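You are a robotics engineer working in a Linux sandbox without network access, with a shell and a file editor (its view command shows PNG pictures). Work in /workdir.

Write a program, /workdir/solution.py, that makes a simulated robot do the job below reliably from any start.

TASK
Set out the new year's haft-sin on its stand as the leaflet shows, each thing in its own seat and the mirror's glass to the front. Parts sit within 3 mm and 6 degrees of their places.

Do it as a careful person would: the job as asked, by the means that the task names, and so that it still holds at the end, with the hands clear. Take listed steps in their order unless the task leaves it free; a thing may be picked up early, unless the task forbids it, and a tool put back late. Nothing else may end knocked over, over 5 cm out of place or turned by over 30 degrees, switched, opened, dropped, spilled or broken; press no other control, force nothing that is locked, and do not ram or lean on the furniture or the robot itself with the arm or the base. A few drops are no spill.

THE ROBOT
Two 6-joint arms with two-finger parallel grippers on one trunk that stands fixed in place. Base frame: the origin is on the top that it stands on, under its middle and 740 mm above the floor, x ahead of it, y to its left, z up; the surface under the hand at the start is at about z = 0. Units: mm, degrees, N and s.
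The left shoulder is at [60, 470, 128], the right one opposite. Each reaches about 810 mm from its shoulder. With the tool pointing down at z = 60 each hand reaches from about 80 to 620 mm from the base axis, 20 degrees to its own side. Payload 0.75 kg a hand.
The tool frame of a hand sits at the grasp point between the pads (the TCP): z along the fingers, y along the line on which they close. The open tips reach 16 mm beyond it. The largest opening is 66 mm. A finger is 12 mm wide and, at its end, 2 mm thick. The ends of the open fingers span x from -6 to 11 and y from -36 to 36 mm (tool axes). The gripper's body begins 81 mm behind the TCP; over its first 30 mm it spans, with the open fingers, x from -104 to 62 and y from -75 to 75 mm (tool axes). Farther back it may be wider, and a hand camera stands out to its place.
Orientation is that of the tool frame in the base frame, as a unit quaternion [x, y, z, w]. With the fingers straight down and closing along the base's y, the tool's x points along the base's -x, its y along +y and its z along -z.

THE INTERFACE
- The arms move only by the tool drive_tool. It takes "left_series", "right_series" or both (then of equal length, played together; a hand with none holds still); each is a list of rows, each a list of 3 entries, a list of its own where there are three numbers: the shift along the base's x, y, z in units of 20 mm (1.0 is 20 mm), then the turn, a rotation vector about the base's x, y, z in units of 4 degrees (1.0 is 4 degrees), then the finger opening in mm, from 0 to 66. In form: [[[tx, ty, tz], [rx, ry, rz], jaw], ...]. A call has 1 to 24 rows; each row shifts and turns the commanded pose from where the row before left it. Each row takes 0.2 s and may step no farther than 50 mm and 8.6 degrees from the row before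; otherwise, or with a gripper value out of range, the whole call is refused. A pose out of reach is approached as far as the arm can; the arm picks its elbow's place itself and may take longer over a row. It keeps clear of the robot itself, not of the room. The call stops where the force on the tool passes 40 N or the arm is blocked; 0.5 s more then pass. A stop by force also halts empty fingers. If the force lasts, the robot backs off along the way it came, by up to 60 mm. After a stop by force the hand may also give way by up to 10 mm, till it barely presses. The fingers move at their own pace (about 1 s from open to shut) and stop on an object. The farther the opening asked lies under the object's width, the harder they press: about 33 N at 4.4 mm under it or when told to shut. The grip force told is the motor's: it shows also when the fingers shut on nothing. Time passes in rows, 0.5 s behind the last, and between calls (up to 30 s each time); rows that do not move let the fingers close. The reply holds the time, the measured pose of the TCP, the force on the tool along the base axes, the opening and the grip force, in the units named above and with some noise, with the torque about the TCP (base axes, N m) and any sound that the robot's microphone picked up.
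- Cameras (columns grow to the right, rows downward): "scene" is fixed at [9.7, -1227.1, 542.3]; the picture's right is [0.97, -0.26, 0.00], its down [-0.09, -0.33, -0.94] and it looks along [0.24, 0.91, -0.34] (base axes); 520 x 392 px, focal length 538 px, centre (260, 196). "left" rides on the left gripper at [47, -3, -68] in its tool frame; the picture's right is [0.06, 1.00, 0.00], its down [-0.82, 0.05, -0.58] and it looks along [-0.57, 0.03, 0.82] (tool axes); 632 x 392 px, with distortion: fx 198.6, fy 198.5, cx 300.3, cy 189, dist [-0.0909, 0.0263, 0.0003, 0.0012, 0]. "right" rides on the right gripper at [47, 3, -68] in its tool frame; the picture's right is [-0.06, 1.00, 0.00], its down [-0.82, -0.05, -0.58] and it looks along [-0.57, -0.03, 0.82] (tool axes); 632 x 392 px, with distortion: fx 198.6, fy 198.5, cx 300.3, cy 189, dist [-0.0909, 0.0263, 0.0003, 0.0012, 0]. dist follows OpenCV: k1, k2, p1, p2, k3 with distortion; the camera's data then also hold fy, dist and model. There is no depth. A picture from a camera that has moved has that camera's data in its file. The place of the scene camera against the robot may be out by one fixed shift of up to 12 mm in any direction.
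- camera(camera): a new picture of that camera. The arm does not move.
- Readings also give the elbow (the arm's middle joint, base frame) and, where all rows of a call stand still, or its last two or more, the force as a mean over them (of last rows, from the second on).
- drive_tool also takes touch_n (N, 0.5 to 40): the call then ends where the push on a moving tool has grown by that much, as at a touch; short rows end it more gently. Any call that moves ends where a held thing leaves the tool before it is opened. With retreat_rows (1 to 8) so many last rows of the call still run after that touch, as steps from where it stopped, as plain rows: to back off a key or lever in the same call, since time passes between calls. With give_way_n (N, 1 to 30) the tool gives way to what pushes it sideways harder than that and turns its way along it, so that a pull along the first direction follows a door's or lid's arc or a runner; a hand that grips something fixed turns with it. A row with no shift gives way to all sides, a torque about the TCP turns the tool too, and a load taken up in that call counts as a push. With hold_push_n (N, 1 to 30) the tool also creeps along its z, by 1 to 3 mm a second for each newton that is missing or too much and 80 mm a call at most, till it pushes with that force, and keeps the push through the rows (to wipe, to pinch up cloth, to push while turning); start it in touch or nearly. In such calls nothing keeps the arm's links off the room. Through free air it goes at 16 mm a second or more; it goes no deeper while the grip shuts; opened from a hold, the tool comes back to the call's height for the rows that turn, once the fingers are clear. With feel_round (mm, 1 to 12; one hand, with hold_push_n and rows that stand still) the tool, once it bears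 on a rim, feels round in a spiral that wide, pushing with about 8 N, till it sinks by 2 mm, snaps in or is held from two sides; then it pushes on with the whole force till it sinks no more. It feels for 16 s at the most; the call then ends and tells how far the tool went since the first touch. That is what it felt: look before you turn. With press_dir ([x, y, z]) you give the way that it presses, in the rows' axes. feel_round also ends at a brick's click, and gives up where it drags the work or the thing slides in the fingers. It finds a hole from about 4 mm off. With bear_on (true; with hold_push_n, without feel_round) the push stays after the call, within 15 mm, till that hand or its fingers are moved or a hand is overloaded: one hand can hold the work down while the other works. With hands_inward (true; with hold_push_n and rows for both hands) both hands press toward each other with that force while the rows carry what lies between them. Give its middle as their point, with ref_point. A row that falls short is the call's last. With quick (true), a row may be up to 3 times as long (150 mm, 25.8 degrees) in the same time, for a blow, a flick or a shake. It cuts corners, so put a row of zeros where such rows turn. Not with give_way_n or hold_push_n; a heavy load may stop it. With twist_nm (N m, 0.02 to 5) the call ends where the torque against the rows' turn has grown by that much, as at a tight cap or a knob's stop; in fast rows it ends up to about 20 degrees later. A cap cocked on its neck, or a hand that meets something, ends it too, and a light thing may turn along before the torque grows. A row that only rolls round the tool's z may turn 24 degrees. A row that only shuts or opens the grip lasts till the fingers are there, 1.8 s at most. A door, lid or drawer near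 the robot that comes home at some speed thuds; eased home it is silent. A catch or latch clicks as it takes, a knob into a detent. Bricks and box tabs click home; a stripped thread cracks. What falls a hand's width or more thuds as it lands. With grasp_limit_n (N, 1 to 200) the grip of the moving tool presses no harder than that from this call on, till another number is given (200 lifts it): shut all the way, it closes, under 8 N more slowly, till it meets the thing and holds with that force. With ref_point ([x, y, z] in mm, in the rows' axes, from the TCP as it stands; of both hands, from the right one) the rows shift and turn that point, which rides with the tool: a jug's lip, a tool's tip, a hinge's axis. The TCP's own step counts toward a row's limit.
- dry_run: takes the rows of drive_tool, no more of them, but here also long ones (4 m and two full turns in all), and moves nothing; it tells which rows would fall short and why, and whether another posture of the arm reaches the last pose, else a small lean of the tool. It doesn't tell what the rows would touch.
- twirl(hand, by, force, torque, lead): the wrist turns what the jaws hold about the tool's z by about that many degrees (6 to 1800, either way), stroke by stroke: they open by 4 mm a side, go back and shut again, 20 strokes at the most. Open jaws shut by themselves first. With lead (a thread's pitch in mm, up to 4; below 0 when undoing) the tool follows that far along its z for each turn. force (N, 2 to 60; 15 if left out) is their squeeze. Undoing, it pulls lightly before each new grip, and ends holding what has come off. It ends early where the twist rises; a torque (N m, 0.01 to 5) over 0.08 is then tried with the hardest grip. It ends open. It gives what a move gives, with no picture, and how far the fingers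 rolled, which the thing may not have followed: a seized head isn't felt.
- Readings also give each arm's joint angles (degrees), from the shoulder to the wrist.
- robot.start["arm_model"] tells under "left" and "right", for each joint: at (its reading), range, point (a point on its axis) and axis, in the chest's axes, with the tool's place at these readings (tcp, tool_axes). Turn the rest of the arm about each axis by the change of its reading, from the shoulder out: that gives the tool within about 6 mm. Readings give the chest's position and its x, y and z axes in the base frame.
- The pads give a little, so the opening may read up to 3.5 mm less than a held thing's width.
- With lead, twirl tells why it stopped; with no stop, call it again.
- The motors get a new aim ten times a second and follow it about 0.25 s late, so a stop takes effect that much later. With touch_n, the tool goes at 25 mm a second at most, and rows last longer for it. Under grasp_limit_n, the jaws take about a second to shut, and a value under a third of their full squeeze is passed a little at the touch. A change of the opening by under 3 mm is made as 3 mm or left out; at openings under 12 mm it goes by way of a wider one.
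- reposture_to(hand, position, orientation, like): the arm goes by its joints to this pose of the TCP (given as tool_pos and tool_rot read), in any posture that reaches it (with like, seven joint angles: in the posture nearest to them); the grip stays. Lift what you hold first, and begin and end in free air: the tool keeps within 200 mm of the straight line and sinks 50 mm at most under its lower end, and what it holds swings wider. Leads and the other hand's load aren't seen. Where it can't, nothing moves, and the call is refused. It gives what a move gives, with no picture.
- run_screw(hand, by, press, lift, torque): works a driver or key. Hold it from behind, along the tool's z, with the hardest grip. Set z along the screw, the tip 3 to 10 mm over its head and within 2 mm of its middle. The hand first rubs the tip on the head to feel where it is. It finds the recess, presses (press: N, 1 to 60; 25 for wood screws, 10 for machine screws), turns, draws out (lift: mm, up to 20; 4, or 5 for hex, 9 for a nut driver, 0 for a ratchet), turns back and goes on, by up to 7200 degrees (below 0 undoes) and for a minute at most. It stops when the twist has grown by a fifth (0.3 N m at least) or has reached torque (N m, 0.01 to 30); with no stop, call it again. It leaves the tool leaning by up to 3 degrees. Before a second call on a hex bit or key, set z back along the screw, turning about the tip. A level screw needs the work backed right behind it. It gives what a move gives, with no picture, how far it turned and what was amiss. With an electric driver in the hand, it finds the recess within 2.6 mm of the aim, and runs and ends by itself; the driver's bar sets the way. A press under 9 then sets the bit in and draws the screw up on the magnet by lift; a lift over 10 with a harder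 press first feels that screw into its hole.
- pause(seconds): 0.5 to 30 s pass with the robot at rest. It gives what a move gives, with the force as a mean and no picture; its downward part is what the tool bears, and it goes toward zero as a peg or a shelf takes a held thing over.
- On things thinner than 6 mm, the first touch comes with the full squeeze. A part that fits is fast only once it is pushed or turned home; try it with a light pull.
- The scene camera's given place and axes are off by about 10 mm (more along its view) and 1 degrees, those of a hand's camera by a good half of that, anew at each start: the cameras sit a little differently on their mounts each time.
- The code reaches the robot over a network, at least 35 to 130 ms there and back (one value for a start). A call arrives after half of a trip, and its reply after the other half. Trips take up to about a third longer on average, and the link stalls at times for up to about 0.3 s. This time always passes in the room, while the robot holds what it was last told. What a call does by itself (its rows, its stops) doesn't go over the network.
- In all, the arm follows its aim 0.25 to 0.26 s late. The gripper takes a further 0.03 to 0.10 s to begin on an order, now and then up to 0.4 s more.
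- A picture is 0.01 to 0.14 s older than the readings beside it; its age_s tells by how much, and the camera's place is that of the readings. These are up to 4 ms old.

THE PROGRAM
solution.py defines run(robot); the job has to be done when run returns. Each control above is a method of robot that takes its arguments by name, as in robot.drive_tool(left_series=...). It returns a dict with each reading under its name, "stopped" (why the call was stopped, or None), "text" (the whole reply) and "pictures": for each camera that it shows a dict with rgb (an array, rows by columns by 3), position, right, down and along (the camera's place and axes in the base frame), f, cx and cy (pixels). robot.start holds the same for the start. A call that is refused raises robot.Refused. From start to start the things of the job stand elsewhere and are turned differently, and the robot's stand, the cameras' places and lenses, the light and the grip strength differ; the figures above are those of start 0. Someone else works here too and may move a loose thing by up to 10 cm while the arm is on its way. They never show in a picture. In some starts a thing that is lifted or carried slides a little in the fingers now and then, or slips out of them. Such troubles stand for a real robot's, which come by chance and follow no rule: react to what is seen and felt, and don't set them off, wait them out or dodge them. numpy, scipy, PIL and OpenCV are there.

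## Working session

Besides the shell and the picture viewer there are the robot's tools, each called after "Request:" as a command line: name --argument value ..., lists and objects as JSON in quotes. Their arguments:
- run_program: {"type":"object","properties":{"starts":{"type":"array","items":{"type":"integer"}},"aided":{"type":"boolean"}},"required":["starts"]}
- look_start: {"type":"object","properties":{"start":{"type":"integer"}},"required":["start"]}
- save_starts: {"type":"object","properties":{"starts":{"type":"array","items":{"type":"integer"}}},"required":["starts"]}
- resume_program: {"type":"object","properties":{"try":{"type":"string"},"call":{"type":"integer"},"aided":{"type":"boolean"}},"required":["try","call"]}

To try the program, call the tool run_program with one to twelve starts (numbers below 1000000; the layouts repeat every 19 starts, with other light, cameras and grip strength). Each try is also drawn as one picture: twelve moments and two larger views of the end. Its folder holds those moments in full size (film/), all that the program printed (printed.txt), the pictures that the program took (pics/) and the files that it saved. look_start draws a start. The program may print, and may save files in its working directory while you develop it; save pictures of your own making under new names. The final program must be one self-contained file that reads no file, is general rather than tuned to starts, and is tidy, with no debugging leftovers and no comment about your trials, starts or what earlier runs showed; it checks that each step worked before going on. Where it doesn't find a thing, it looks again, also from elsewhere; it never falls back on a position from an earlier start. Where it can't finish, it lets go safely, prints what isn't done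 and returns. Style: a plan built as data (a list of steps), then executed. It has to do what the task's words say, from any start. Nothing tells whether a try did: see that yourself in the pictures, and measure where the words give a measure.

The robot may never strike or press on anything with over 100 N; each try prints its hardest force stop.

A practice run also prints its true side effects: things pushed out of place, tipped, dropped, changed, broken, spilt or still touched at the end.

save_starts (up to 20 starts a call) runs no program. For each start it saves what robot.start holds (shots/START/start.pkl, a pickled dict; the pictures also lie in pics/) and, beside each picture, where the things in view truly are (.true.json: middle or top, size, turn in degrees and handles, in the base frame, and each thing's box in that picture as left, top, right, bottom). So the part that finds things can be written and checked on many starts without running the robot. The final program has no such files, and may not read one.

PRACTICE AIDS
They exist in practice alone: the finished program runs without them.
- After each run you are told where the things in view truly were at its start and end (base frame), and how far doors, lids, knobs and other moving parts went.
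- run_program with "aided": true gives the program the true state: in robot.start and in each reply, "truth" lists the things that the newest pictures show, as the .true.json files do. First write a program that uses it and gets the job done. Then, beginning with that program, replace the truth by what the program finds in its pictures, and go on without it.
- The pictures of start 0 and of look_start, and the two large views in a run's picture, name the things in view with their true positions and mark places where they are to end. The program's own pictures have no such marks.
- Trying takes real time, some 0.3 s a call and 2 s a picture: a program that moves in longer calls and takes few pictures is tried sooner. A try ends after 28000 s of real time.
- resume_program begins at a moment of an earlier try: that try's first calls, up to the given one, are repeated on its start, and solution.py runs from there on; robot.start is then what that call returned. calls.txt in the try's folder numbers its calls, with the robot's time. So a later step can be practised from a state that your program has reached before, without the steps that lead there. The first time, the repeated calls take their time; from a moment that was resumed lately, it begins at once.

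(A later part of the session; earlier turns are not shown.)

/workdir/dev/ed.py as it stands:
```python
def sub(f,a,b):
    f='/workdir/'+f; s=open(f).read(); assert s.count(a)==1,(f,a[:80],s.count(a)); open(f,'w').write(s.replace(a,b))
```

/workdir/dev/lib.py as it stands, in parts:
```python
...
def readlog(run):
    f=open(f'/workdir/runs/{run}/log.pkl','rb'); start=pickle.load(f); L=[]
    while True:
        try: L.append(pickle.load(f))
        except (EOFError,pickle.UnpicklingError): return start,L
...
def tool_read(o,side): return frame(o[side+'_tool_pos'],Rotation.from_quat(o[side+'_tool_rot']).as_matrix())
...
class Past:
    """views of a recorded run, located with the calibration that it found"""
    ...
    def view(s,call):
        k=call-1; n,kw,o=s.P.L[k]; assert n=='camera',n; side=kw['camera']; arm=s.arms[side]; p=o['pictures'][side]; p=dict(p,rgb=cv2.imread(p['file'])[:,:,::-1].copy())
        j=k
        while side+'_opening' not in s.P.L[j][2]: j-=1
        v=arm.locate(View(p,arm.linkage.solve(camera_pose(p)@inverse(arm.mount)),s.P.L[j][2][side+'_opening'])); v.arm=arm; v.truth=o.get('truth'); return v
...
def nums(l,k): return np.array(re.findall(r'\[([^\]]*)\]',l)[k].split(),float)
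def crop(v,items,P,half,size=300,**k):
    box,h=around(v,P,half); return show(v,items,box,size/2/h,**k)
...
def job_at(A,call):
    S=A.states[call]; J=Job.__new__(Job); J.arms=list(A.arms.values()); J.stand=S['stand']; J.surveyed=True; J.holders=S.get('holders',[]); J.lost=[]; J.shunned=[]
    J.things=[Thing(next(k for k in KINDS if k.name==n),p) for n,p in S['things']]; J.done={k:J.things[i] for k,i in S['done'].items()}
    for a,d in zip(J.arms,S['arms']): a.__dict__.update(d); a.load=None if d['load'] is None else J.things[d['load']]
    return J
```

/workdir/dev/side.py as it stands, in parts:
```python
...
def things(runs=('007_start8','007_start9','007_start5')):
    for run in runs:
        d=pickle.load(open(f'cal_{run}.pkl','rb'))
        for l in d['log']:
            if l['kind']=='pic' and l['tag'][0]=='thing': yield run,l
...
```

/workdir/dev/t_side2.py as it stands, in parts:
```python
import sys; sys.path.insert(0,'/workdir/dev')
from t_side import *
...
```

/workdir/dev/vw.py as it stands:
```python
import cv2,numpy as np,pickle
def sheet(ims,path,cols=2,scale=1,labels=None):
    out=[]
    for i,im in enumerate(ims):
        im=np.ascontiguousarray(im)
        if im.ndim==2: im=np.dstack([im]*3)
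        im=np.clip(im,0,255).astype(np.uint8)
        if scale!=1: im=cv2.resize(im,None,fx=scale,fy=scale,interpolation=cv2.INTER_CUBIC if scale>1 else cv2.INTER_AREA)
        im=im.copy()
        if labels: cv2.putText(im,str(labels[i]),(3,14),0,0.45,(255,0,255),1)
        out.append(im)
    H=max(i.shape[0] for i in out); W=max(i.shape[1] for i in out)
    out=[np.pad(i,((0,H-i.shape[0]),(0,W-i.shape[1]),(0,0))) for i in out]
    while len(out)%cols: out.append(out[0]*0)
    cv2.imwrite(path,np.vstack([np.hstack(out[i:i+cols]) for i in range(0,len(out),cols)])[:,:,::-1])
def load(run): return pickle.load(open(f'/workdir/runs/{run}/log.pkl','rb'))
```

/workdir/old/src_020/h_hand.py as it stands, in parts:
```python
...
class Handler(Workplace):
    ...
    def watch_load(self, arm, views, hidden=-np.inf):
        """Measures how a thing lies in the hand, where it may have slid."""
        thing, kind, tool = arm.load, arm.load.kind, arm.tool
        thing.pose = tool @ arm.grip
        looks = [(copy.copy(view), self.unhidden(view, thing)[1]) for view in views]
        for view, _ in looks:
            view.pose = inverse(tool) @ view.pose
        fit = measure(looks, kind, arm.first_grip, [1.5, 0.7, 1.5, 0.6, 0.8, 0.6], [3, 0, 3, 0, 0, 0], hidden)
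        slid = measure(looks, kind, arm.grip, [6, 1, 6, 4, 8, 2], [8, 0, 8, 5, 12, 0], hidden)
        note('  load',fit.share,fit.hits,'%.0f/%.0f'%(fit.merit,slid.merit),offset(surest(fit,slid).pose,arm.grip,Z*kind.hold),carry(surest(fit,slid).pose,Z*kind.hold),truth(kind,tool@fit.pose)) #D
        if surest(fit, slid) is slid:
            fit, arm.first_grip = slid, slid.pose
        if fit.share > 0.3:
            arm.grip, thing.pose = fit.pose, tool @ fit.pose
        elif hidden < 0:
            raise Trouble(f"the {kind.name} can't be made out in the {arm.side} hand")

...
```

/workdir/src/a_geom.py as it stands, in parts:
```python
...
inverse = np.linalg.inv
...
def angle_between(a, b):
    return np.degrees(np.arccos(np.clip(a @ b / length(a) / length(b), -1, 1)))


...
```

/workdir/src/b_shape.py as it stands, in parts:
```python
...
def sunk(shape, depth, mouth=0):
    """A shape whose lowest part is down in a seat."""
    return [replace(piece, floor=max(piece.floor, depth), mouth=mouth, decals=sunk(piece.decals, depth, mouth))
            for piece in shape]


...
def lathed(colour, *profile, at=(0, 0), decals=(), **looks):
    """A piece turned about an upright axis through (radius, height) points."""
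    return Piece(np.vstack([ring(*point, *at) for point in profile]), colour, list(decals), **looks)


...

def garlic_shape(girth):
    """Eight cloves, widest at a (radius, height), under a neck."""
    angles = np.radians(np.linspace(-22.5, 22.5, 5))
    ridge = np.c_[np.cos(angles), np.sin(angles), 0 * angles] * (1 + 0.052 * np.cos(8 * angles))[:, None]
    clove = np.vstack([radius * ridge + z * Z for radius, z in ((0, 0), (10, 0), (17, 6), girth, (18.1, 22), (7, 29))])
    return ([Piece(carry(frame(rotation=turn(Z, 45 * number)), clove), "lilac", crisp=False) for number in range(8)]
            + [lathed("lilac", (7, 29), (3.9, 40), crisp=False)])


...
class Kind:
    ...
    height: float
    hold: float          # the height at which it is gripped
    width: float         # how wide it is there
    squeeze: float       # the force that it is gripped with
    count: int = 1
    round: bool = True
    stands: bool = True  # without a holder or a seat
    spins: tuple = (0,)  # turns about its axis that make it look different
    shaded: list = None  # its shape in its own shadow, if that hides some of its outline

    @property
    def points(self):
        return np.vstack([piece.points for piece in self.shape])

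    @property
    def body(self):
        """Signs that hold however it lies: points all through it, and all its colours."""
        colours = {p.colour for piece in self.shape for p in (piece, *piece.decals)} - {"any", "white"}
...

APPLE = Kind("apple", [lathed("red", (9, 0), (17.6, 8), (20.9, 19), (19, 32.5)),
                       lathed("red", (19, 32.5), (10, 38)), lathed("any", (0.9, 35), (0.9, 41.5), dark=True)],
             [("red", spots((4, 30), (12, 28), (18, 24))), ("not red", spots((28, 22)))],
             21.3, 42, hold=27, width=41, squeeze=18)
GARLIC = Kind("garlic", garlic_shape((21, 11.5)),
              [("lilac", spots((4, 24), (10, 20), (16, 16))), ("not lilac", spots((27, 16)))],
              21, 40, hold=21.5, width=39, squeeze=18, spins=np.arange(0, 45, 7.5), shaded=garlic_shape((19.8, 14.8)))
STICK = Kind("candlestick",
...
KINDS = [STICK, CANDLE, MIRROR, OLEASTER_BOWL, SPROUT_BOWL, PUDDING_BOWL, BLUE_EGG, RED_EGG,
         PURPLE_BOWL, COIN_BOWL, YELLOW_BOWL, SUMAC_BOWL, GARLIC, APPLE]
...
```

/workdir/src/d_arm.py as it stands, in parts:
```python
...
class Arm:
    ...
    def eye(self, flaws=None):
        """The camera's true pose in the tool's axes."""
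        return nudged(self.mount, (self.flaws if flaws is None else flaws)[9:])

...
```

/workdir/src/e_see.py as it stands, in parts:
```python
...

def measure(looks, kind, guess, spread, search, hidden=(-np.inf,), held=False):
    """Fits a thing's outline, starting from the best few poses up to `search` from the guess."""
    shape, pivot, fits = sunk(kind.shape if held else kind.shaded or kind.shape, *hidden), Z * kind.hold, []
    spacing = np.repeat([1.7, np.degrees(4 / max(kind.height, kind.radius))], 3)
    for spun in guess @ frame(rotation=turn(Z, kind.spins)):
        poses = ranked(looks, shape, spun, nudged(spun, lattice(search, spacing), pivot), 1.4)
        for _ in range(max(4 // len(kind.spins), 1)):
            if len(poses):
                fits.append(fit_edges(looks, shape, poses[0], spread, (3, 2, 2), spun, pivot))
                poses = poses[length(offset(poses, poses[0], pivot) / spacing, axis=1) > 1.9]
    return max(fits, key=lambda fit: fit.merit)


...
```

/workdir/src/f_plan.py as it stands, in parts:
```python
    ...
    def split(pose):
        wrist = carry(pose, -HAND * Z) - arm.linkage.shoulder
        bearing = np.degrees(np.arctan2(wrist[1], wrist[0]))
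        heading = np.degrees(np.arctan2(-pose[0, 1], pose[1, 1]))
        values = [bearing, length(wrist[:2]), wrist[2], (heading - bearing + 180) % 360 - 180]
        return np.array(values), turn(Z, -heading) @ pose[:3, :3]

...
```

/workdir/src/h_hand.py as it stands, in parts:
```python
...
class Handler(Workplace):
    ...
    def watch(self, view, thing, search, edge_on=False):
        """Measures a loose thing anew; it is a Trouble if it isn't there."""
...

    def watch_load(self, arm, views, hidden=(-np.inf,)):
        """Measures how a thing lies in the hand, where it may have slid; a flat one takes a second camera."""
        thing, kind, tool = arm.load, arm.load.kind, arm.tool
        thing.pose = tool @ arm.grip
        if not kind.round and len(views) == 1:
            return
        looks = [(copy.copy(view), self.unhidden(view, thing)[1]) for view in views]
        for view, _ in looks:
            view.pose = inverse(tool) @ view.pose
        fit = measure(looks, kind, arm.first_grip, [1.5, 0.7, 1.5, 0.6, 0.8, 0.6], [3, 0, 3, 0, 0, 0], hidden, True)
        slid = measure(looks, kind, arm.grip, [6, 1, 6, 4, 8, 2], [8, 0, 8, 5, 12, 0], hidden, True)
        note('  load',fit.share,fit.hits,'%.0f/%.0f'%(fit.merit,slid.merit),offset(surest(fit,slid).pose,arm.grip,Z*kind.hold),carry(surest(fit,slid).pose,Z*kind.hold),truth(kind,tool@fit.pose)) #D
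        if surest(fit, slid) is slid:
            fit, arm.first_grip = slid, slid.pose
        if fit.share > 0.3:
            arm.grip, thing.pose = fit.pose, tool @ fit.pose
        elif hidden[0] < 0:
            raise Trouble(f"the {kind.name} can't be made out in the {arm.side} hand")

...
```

View /workdir/v/a.png

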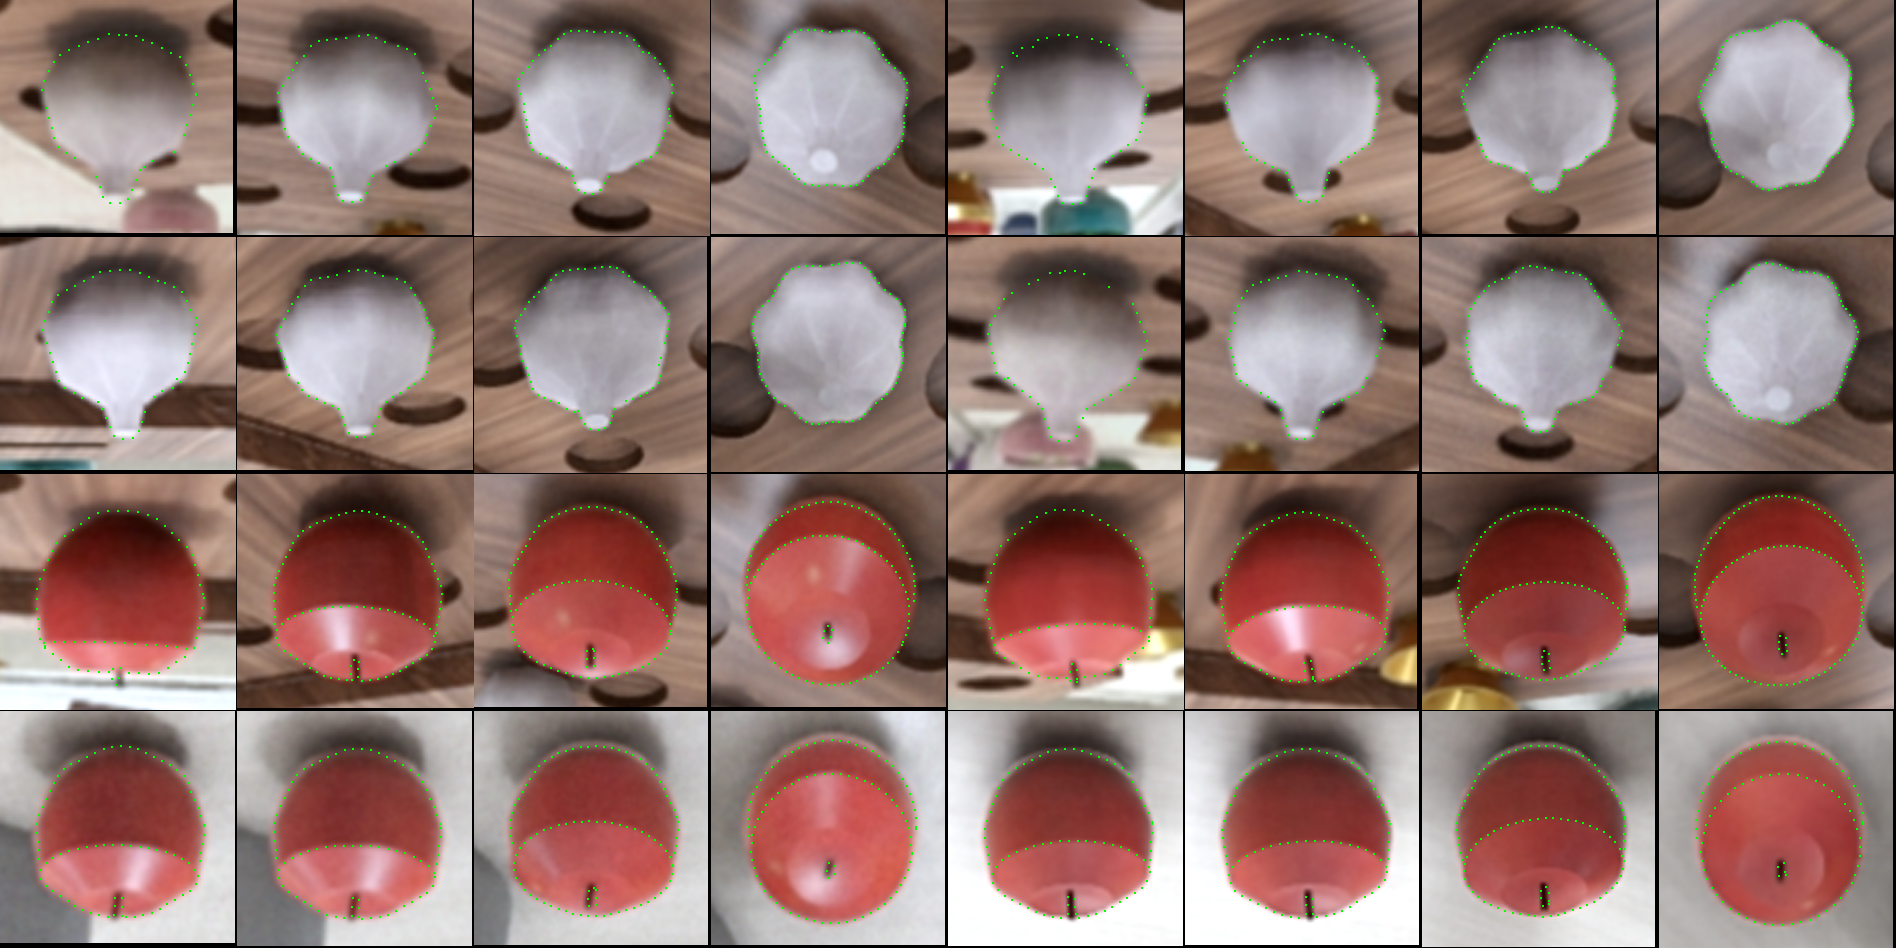

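```bash
cd /workdir; python - <<'E'
import sys; sys.path.insert(0,'dev')
from ed import sub
sub('src/b_shape.py','''def garlic_shape(girth):
    """Eight cloves, widest at a (radius, height), under a neck."""
    angles = np.radians(np.linspace(-22.5, 22.5, 5))
    ridge = np.c_[np.cos(angles), np.sin(angles), 0 * angles] * (1 + 0.052 * np.cos(8 * angles))[:, None]
    clove = np.vstack([radius * ridge + z * Z for radius, z in ((0, 0), (10, 0), (17, 6), girth, (18.1, 22), (7, 29))])
''','''def garlic_shape():
    """Eight cloves under a neck."""
    angles = np.radians(np.linspace(-22.5, 22.5, 5))
    ridge = np.c_[np.cos(angles), np.sin(angles), 0 * angles] * (1 + 0.046 * np.cos(8 * angles))[:, None]
    profile = [(0, 0), (8.9, 0), (16.7, 5.6), (19.8, 14.3), (16.5, 25.1), (5.7, 32.6)]
    clove = np.vstack([radius * ridge + z * Z for radius, z in profile])
''')
sub('src/b_shape.py','(7, 29), (3.9, 40), crisp','profile[-1], (2.8, 40.2), crisp')
sub('src/b_shape.py','''    shaded: list = None  # its shape in its own shadow, if that hides some of its outline
''','')
sub('src/b_shape.py','garlic_shape((21, 11.5))','garlic_shape()')
sub('src/b_shape.py',', shaded=garlic_shape((19.8, 14.8)))',')')
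sub('src/b_shape.py','''lathed("red", (9, 0), (17.6, 8), (20.9, 19), (19, 32.5)),
                       lathed("red", (19, 32.5), (10, 38)), lathed("any", (0.9, 35), (0.9, 41.5), dark=True)],''','''lathed("red", (8.7, 0), (17.9, 8.6), (21.2, 20), (19, 33)),
                       lathed("red", (19, 33), (10.6, 38.8)), lathed("any", (0.9, 36), (0.9, 42), dark=True)],''')
sub('src/e_see.py','hidden=(-np.inf,), held=False):','hidden=(-np.inf,)):')
sub('src/e_see.py','sunk(kind.shape if held else kind.shaded or kind.shape, *hidden)','sunk(kind.shape, *hidden)')
sub('src/h_hand.py','[3, 0, 3, 0, 0, 0], hidden, True)','[3, 0, 3, 0, 0, 0], hidden)')
sub('src/h_hand.py','[8, 0, 8, 5, 12, 0], hidden, True)','[8, 0, 8, 5, 12, 0], hidden)')
E
cat > dev/t_gar.py <<'E'
import sys,time; sys.path.insert(0,'/workdir/dev')
from lib import *
ims=[]; name=sys.argv[1]; kind=next(k for k in KINDS if k.name==name)
for run in sys.argv[2:]:
    A=Past(run); t=A.txt; i=t.index('STEP '+name); seg=t[i:t.index('STEP',i+10)]
    cs=[(int(l.split('/')[0]),l.split()[1],l) for l in seg.splitlines()[1:] if re.search(r'  (watch|load) ',l)][:14]
    print(run); last=None; g=None
    for c,w,l in cs:
        J=job_at(A,c); th=next(t for t in J.things if t.kind is kind); v=A.view(c); t0=time.time(); arm=v.arm
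        if w=='watch':
            if last=='watch': th.pose=pose
            old=th.pose; J.watch(v,th,10 if last!='watch' else 3); pose=th.pose; was=nums(l,1)
        if w=='load':
            if last=='watch':
                arm.grip=arm.grip@inverse(A.states[c-0]['things'][J.things.index(th)][1]*0+np.eye(4))
            else: arm.grip,arm.first_grip=g
            J.watch_load(arm,[v]); g=arm.grip,arm.first_grip
        last=w; print('     ',c,l[l.index('T'):])
        ims.append(crop(v,[(kind.shape,th.pose)],th.middle,35,size=190))
    ims+=[ims[0]*0]*(-len(ims)%10)
sheet(ims,'v/a.png',10)
E
python dev/t_gar.py garlic 026_start8 026_start9 | cut -c1-200 | paste - - | cut -c1-200; grep -E "load|watch" runs/026_start9/dbg.txt | head -7 | cut -c1-150
```

```text
026_start8	  watch garlic 0.96 71 0.94 [-0.47  1.11  0.54  0.03  0.04  1.45] [ 430.02 -209.29    6.25] 
      80 T 426,-216,6 t0	  watch garlic 0.89 71 0.89 [ 0.07 -0.19  0.06 -0.02 -0.   -1.41] [ 430.09 -209.49    6.3 ] 
      83 T 426,-216,6 t0	  load 0.93 67 35/35 [-1.14  0.44  0.42 -0.06  0.31 -0.15] [ 0.75  0.44 11.4 ] 
      87 T 426,-217,44 t0	  load 0.96 71 36/35 [ 0.24 -0.1  -0.49  0.13 -0.3   0.09] [ 0.99  0.35 10.91] 
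      90 T 294,6,44 t4	  load 0.99 73 35/35 [ 0.04  0.12  0.08 -0.05 -0.05  0.01] [ 1.03  0.46 11.  ] 
      98 T 294,11,35 t3	  load 0.97 70 41/41 [-0.12 -0.24  0.21 -0.03  0.01  0.  ] [ 0.91  0.22 11.21] 
      104 T 293,10,35 t3	  load 0.94 67 43/43 [ 0.09  0.11 -0.34  0.03 -0.03 -0.02] [ 1.    0.34 10.87] 
      106 T 293,9,22 t4	026_start9
  watch garlic 0.82 51 0.94 [ 0.74  2.6   1.28  0.01 -0.03  0.86] [ 356.37 -259.54    4.68] 	      80 T 355,-257,6 t0
  watch garlic 0.88 63 0.85 [-0.46 -0.42  1.08  0.   -0.01 -0.29] [ 355.91 -259.96    5.76] 	      82 T 355,-257,6 t0
  load 0.96 69 46/49 [ 1.81  0.33 -1.91 -0.04 -0.09  0.02] [3.94 0.33 7.96] 	      86 T 355,-257,44 t0
  load 0.97 70 42/40 [-0.15  0.38  0.23 -0.03  0.01 -0.02] [3.8  0.71 8.19] 	      89 T 292,-43,48 t0
  load 0.99 72 30/30 [ 0.27 -0.25  0.09  0.01  0.02  0.04] [4.07 0.46 8.28] 	      93 T 294,-41,36 t1
  load 1.00 72 32/33 [-0.22  0.24  0.18  0.02 -0.03 -0.08] [3.85 0.69 8.46] 	      95 T 293,-41,24 t0
80/152   watch garlic 0.76 48 0.94 [ 0.96  2.13  0.78  0.02 -0.03  0.52] [ 356.58 -260.01    4.19] T 355,-257,6 t0
82/154   watch garlic 0.87 62 0.85 [ 0.01  0.27  1.24 -0.   -0.01 -0.04] [ 356.6  -259.75    5.44] T 355,-257,6 t0
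86/161   load 0.93 67 47/48 [-1.03  0.11  0.43  0.02 -0.07 -0.04] [ 1.11  0.11 10.29] T 355,-257,44 t0
89/168   load 0.97 70 41/43 [-0.15 -0.03  0.28  0.02  0.02 -0.01] [ 0.96  0.08 10.58] T 292,-43,48 t0
93/173   load 0.94 68 29/31 [ 0.02  0.03 -0.05 -0.01 -0.01  0.  ] [ 0.98  0.11 10.52] T 294,-41,36 t1
95/175   load 0.92 65 32/32 [ 0.01 -0.07 -0.06  0.01  0.02 -0.  ] [ 0.99  0.05 10.46] T 293,-41,24 t0
142/293   watch apple 0.86 88 0.93 [ 0.13 -0.03 -0.51  0.53 -0.25  0.2 ] [91.36 49.85 -0.13] T 87,51,0 t0
```

View /workdir/v/a.png

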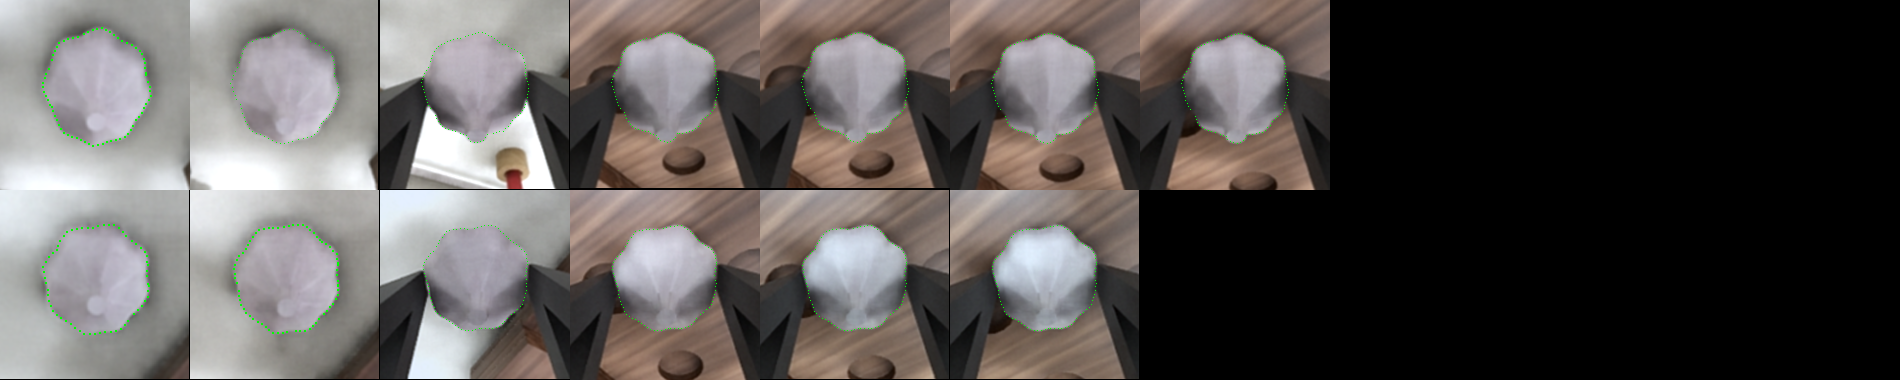

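```bash
cd /workdir; awk '/STEP garlic/{p=1} /STEP apple/{if(p)exit} p' runs/026_start8/dbg.txt | grep -vE "line|route|drift" | cut -c1-170 | head -24; python - <<'E'
import sys; sys.path.insert(0,'dev')
from lib import *
s,L=readlog('026_start8')
for i in range(82,112):
    n,kw,o=L[i]; T=o.get('truth'); T=T['things'] if isinstance(T,dict) else T
    if n!='camera': print(i+1,n,o.get('t'),o.get('right_tool_pos'),o.get('right_opening'),[(t['centre'],t['tilt'],t['yaw']) for t in T or [] if 'garlic' in t['name']],'%.1f'%angle_between(tool_read(o,'right')[:3,2],-Z))
E
echo; grep -h " load " runs/024_start*/dbg.txt | awk '{split($5,a,"/"); if (a[2]>1.12*a[1]+3) print}' | cut -c1-170
```

```text
78/118 STEP garlic
78/118 choose garlic right 0.42 direct True lean 10.00 [294.99  14.24  23.7 ] [0. 0. 1.]
78/118   stance [0.01] [34.83 20.63 99.57 -2.29 52.42  2.9 ]
80/147   watch garlic 0.96 73 0.94 [-0.28  0.72  0.28  0.03  0.02  0.13] [ 430.22 -209.68    5.99] T 426,-216,6 t0
80/147   stance [0.] [34.93 20.63 99.5  -2.28 52.48  2.86]
81/149   glide [ 1.66 -0.46  0.7   0.16 -0.24 -0.04]
82/150   glide [-0.16 -1.2  -0.68 -0.12  0.34 -0.17]
83/150   watch garlic 0.81 67 0.88 [-0.35 -0.17  0.89 -0.   -0.   -0.07] [ 429.87 -209.85    6.88] T 426,-216,6 t0
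84/152   glide [ 1.53  0.47 -0.06  0.29 -0.15 -0.15]
85/155   shut 37.10 15.60
87/157   load 0.28 22 15/32 [-3.41 -0.07  2.76  0.27 -4.5  -0.48] [-1.53 -0.07 13.74] T 426,-217,44 t0
87/157   stance [0.47] [63.71 36.99 67.18 -1.9  73.38  4.51]
90/165   load 0.93 69 36/38 [ 0.1   0.07 -0.25  0.02 -0.22  0.05] [-1.43  0.   13.49] T 294,6,44 t4
90/165   aim [0.14 5.  ] up 20.99 tilt 0.07 drop 0.00
98/174   load 0.91 67 32/33 [ 0.01 -0.   -0.02 -0.02  0.05 -0.  ] [-1.42 -0.   13.47] T 294,11,35 t3
98/174   aim [-0.75 -1.5 ] up 11.65 tilt 1.40 drop 0.00
104/180   load 0.92 68 37/37 [ 0.01 -0.04  0.06 -0.01 -0.07 -0.01] [-1.4  -0.04 13.53] T 293,10,35 t3
104/180   aim [-0.02 -0.47] up 11.06 tilt 1.03 drop 0.00
106/182   load 0.95 70 44/46 [ 0.01  0.01 -0.03  0.01 -0.04  0.03] [-1.39 -0.04 13.5 ] T 293,9,22 t4
106/182   down -1.59 seen [ 0.67  0.34 -1.59] tilt 0.09
114/202 side garlic T 292,7,23 t0 [294.99  14.24  23.7 ]
116/208 side garlic T 292,7,23 t0 [294.99  14.24  23.7 ]
118/212 side garlic T 292,7,23 t0 [294.99  14.24  23.7 ]
120/216 side garlic T 292,7,23 t0 [294.99  14.24  23.7 ]
84 drive_tool 152.5 [428.0, -220.1, 40.1] 60.9 [([426.0, -216.0, 26.0], 0, -135.0)] 7.5
85 drive_tool 154.8 [428.3, -221.1, 38.7] 37.1 [([427.0, -216.0, 26.0], 0, -134.0)] 7.2
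86 drive_tool 157.4 [427.8, -222.3, 76.2] 37.1 [([426.0, -217.0, 64.0], 0, -134.0)] 7.2
88 drive_tool 163.1 [301.1, -1.0, 94.9] 36.8 [([294.0, 6.0, 81.0], 4, -108.0)] 2.9
89 drive_tool 164.8 [300.8, -1.4, 79.7] 36.8 [([294.0, 6.0, 66.0], 4, -108.0)] 3.0
91 drive_tool 166.7 [302.2, 0.4, 72.2] 36.8 [([296.0, 8.0, 59.0], 3, -108.0)] 4.0
92 drive_tool 167.8 [301.1, 2.4, 69.5] 36.8 [([295.0, 10.0, 56.0], 3, -108.0)] 3.9
93 drive_tool 169.2 [299.7, 0.4, 69.3] 36.8 [([294.0, 8.0, 56.0], 4, -108.0)] 3.2
94 drive_tool 170.4 [299.8, 0.7, 69.4] 36.8 [([294.0, 8.0, 56.0], 4, -108.0)] 3.4
95 drive_tool 171.5 [299.9, 0.8, 69.6] 36.8 [([294.0, 8.0, 56.0], 4, -108.0)] 3.4
96 drive_tool 172.7 [299.9, 0.8, 69.8] 36.8 [([294.0, 9.0, 56.0], 4, -108.0)] 3.4
97 drive_tool 173.8 [300.7, 3.0, 69.9] 36.8 [([294.0, 11.0, 57.0], 3, -108.0)] 3.8
99 drive_tool 175.3 [301.3, 2.9, 69.9] 36.8 [([295.0, 11.0, 56.0], 3, -108.0)] 4.3
100 drive_tool 176.5 [300.3, 1.2, 69.6] 36.8 [([294.0, 9.0, 56.0], 3, -108.0)] 3.8
101 drive_tool 177.6 [300.6, 2.1, 69.8] 36.8 [([294.0, 10.0, 56.0], 3, -108.0)] 4.0
102 drive_tool 178.8 [299.0, 2.5, 69.6] 36.8 [([292.0, 10.0, 56.0], 3, -108.0)] 3.6
103 drive_tool 179.9 [299.7, 2.1, 69.6] 36.8 [([293.0, 10.0, 56.0], 3, -108.0)] 3.7
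105 drive_tool 182.4 [299.3, 1.2, 57.2] 36.8 [([293.0, 9.0, 44.0], 4, -108.0)] 2.9
107 drive_tool 183.7 [299.2, 1.1, 57.2] 36.8 [([293.0, 9.0, 44.0], 4, -108.0)] 2.8
108 drive_tool 185.1 [299.0, 0.8, 57.2] 49.0 [([292.0, 7.0, 43.0], 0, -108.0)] 2.7
109 drive_tool 187.4 [298.7, -0.6, 105.5] 49.0 [([292.0, 7.0, 43.0], 0, -108.0)] 2.6
110 drive_tool 192.8 [284.4, -444.5, 254.0] 49.0 [([292.0, 7.0, 43.0], 0, -108.0)] 2.8
111 drive_tool 194.2 [272.2, -455.0, 260.3] 49.0 [([292.0, 7.0, 43.0], 0, -108.0)] 3.1
112 drive_tool 199.6 [271.6, -455.4, 259.8] 49.0 [([292.0, 7.0, 43.0], 0, -108.0)] 3.2

534/951   load 0.73 52 18/28 [-2.96 -0.06  1.79 -0.07 -4.3  -0.48] [ 0.66 -0.06 11.47] T 434,-112,44 t0
369/682   load 0.78 135 110/127 [-0.59  0.07 -0.27 -0.2  -3.14 -0.19] [ 3.87  0.64 11.13] T 336,-32,28 t2
512/933   load 0.66 55 28/37 [-3.44  0.43  1.79  1.79 -4.64 -0.16] [-0.96  0.43 11.74] T 447,-113,43 t1
332/584   load 0.66 136 112/140 [ 0.04  0.16 -1.06  4.94 -0.13 -0.7 ] [ 3.47  0.16 10.61] T 324,308,43 t5
```

```bash
cd /workdir; awk '/STEP left candlestick/{p=1} /STEP right candlestick/{if(p)exit} p' runs/024_start8/dbg.txt | grep -vE "line|route|drift" | cut -c1-230 | head -30; grep -A6 "STEP sprout" runs/024_start8/dbg.txt | cut -c1-250; python - <<'E'
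import sys; sys.path.insert(0,'dev')
from lib import *
for run in ('024_start8','024_start1','024_start10','024_start6'):
  s,L=readlog(run); last={}
  for i,(n,kw,o) in enumerate(L):
    T=o.get('truth'); T=T['things'] if isinstance(T,dict) else T
    if n=='camera': continue
    if run=='024_start8' and 77<i<100: print(i+1,n,o.get('t'),o.get('left_tool_pos'),o.get('left_opening'),[(t['centre'],t['tilt']) for t in T or [] if 'candlestick' in t['name']])
    if run=='024_start8' and 283<i<291: print(i+1,n,o.get('t'),o.get('left_tool_pos'),o.get('left_opening'),[(t['centre'],t['tilt']) for t in T or [] if 'sprout' in t['name']])
E
```

```text
78/123 STEP left candlestick True
78/123 choose candlestick left 4.98 direct True lean 30.00 [411.64 138.07  33.  ] [0. 0. 1.]
80/160   stance [1.58] [46.05 41.89 59.34  0.04 46.55  4.93]
83/166   watch candlestick 0.91 192 0.53 [ 0.12 -0.42 -1.09  0.32  0.02  0.28] [513.59  14.31   5.26] T 512,7,6 t0
83/166   stance [1.59] [46.13 42.04 59.28 -0.2  46.47  5.4 ]
84/168   glide [-0.62  0.3  -1.54 -0.32  0.18  0.02]
85/168   watch candlestick 0.90 208 0.50 [-0.1   0.22  0.38 -0.13 -0.01  0.  ] [513.5   14.39   5.64] T 512,7,6 t0
86/170   glide [ 0.28 -0.43  0.13 -0.33  0.17  0.06]
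87/173   shut 0.00 16.40
87/173 TROUBLE the candlestick wasn't gripped
89/177 choose candlestick left 8.54 direct True lean 20.00 [411.64 138.07  33.  ] [0. 0. 1.]
89/177   stance [6.63] [  47.43   49.55   42.82   -4.2    65.87 -162.49]
92/189   watch candlestick 0.65 77 0.36 [12.77 -7.65  1.3  -4.45 -6.6   0.16] [533.06   2.19   7.5 ] T 526,-1,6 t0
92/189   stance [5.08] [  47.55   46.17   51.32   -6.59   53.05 -160.61]
93/191   glide [-0.34  0.2   2.08  0.18 -0.31 -0.12]
94/191   watch candlestick 0.59 76 0.21 [ 0.12 -0.04  0.24 -0.01 -0.04  0.68] [533.28   2.23   7.75] T 526,-1,6 t0
94/191   hunt candlestick 71 0.74 96 0.73 0.76 59 ['59:0', '26:89', '27:92', '24:88', '21:88', '23:88', '21:113', '24:113'] [527.88   6.09  39.85] [-0. -0.  1.] T 526,-1,6 t0
94/191 TROUBLE the candlestick isn't where it was
95/195 choose candlestick left 10.11 direct True lean 45.00 [411.64 138.07  33.  ] [0. 0. 1.]
95/195   stance [1.93] [ 38.92  41.48  66.61  38.14  35.66 -50.85]
98/208   watch candlestick 0.91 178 0.44 [-0.18  0.08 -1.29 -0.29  0.31  0.15] [527.43   5.91   5.06] T 526,-1,6 t0
98/208   stance [1.93] [ 38.96  41.49  66.85  38.21  35.35 -50.87]
99/210   glide [-0.63  0.26  0.22  0.22  0.01  0.07]
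100/210   watch candlestick 0.85 205 0.25 [-0.11 -0.06  0.33 -0.13 -0.03  0.39] [527.36   5.7    5.39] T 526,-1,6 t0
101/212   glide [-1.93 -0.44  2.02 -0.2   0.32 -0.04]
102/213   glide [-0.41 -0.42  0.69 -0.04 -0.36 -0.23]
103/215   shut 20.00 22.30
105/218   load 0.86 189 157/135 [-0.33  0.04 -0.12  0.08 -0.21 -0.08] [ 3.06  0.04 11.81] T 527,0,41 t0
105/218   stance [1.91] [  27.23   32.41   77.43   43.43   82.38 -108.84]
108/225   load 0.83 182 149/132 [ 0.08  0.05 -0.03  0.05 -0.05 -0.09] [ 3.14  0.09 11.78] T 410,132,64 t1
284/533 STEP sprout bowl True
284/533 choose sprout bowl left 1.34 direct True lean 15.00 [333.38  14.85  15.2 ] [0. 0. 1.]
284/533   route right 2.39 [ 16.43 161.05] [330. -58. 101.] [330. -58. 171.] [ 280. -450.  260.] [ 280. -450.  260.]
286/542   stance [0.65] [ 56.63  -3.81 133.8  -16.46  38.31  61.81]
286/542   route left 10.72 [161.86  26.72] [280. 452. 262.] [280. 452. 262.] [264. 238. 110.] [264. 238. 110.]
288/546   watch sprout bowl 0.14 31 0.00 [-2.42  8.16 -0.18 -0.3   0.08  0.42] [260.82 246.67   5.4 ] T 246,292,6 t0
288/546   hunt sprout bowl 146 0.85 229 0.85 0.90 179 ['139:1', '66:56', '59:65', '67:58', '58:56', '70:55', '54:65', '74:60'] [243.57 296.3   37.59] [ 0.   -0.01  1.  ] T 246,292,6 t0
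79 drive_tool 158.5 [276.6, 450.1, 261.9] 65.5 [([443.0, 463.0, 34.0], 0), ([512.0, 7.0, 40.0], 0)]
80 drive_tool 159.5 [276.6, 450.1, 261.9] 65.5 [([443.0, 463.0, 34.0], 0), ([512.0, 7.0, 40.0], 0)]
81 drive_tool 164.9 [506.7, 33.0, 129.1] 43.5 [([443.0, 463.0, 34.0], 0), ([512.0, 7.0, 40.0], 0)]
82 drive_tool 166.3 [506.0, 5.7, 123.8] 43.5 [([443.0, 463.0, 34.0], 0), ([512.0, 7.0, 40.0], 0)]
84 drive_tool 168.4 [508.3, 4.6, 106.1] 43.5 [([443.0, 463.0, 34.0], 0), ([512.0, 7.0, 40.0], 0)]
86 drive_tool 170.5 [507.5, 5.4, 83.2] 43.5 [([443.0, 463.0, 34.0], 0), ([512.0, 7.0, 40.0], 0)]
87 drive_tool 172.9 [507.3, 8.4, 78.4] 0.0 [([443.0, 463.0, 34.0], 0), ([525.0, -2.0, 40.0], 0)]
88 drive_tool 174.2 [507.5, 7.2, 78.8] 11.9 [([443.0, 463.0, 34.0], 0), ([525.0, -2.0, 40.0], 0)]
89 drive_tool 176.6 [507.3, 6.9, 111.8] 11.9 [([443.0, 463.0, 34.0], 0), ([526.0, -1.0, 40.0], 0)]
90 drive_tool 184.9 [454.6, 68.5, 112.0] 42.9 [([443.0, 463.0, 34.0], 0), ([526.0, -1.0, 40.0], 0)]
91 drive_tool 188.8 [502.9, 9.1, 117.9] 42.9 [([443.0, 463.0, 34.0], 0), ([526.0, -1.0, 40.0], 0)]
93 drive_tool 191.3 [514.9, 0.2, 100.3] 42.9 [([443.0, 463.0, 34.0], 0), ([526.0, -1.0, 40.0], 0)]
95 drive_tool 195.1 [514.7, -0.1, 133.8] 42.9 [([443.0, 463.0, 34.0], 0), ([526.0, -1.0, 40.0], 0)]
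96 drive_tool 203.8 [437.8, 37.8, 109.2] 42.9 [([443.0, 463.0, 34.0], 0), ([526.0, -1.0, 40.0], 0)]
97 drive_tool 207.5 [525.4, 3.0, 122.1] 42.9 [([443.0, 463.0, 34.0], 0), ([526.0, -1.0, 40.0], 0)]
99 drive_tool 209.7 [524.1, 2.8, 102.8] 42.9 [([443.0, 463.0, 34.0], 0), ([526.0, -1.0, 40.0], 0)]
285 drive_tool 538.9 [281.0, 447.8, 260.9] 66.1 [([265.0, 235.0, 37.0], 0)]
286 drive_tool 542.4 [281.0, 447.8, 260.9] 66.1 [([265.0, 235.0, 37.0], 0)]
287 drive_tool 546.2 [259.8, 229.5, 111.3] 66.1 [([246.0, 292.0, 37.0], 0)]
289 drive_tool 552.1 [241.6, 287.7, 111.9] 66.1 [([246.0, 292.0, 37.0], 0)]
291 drive_tool 554.1 [243.6, 286.8, 94.8] 66.1 [([246.0, 292.0, 37.0], 0)]
```

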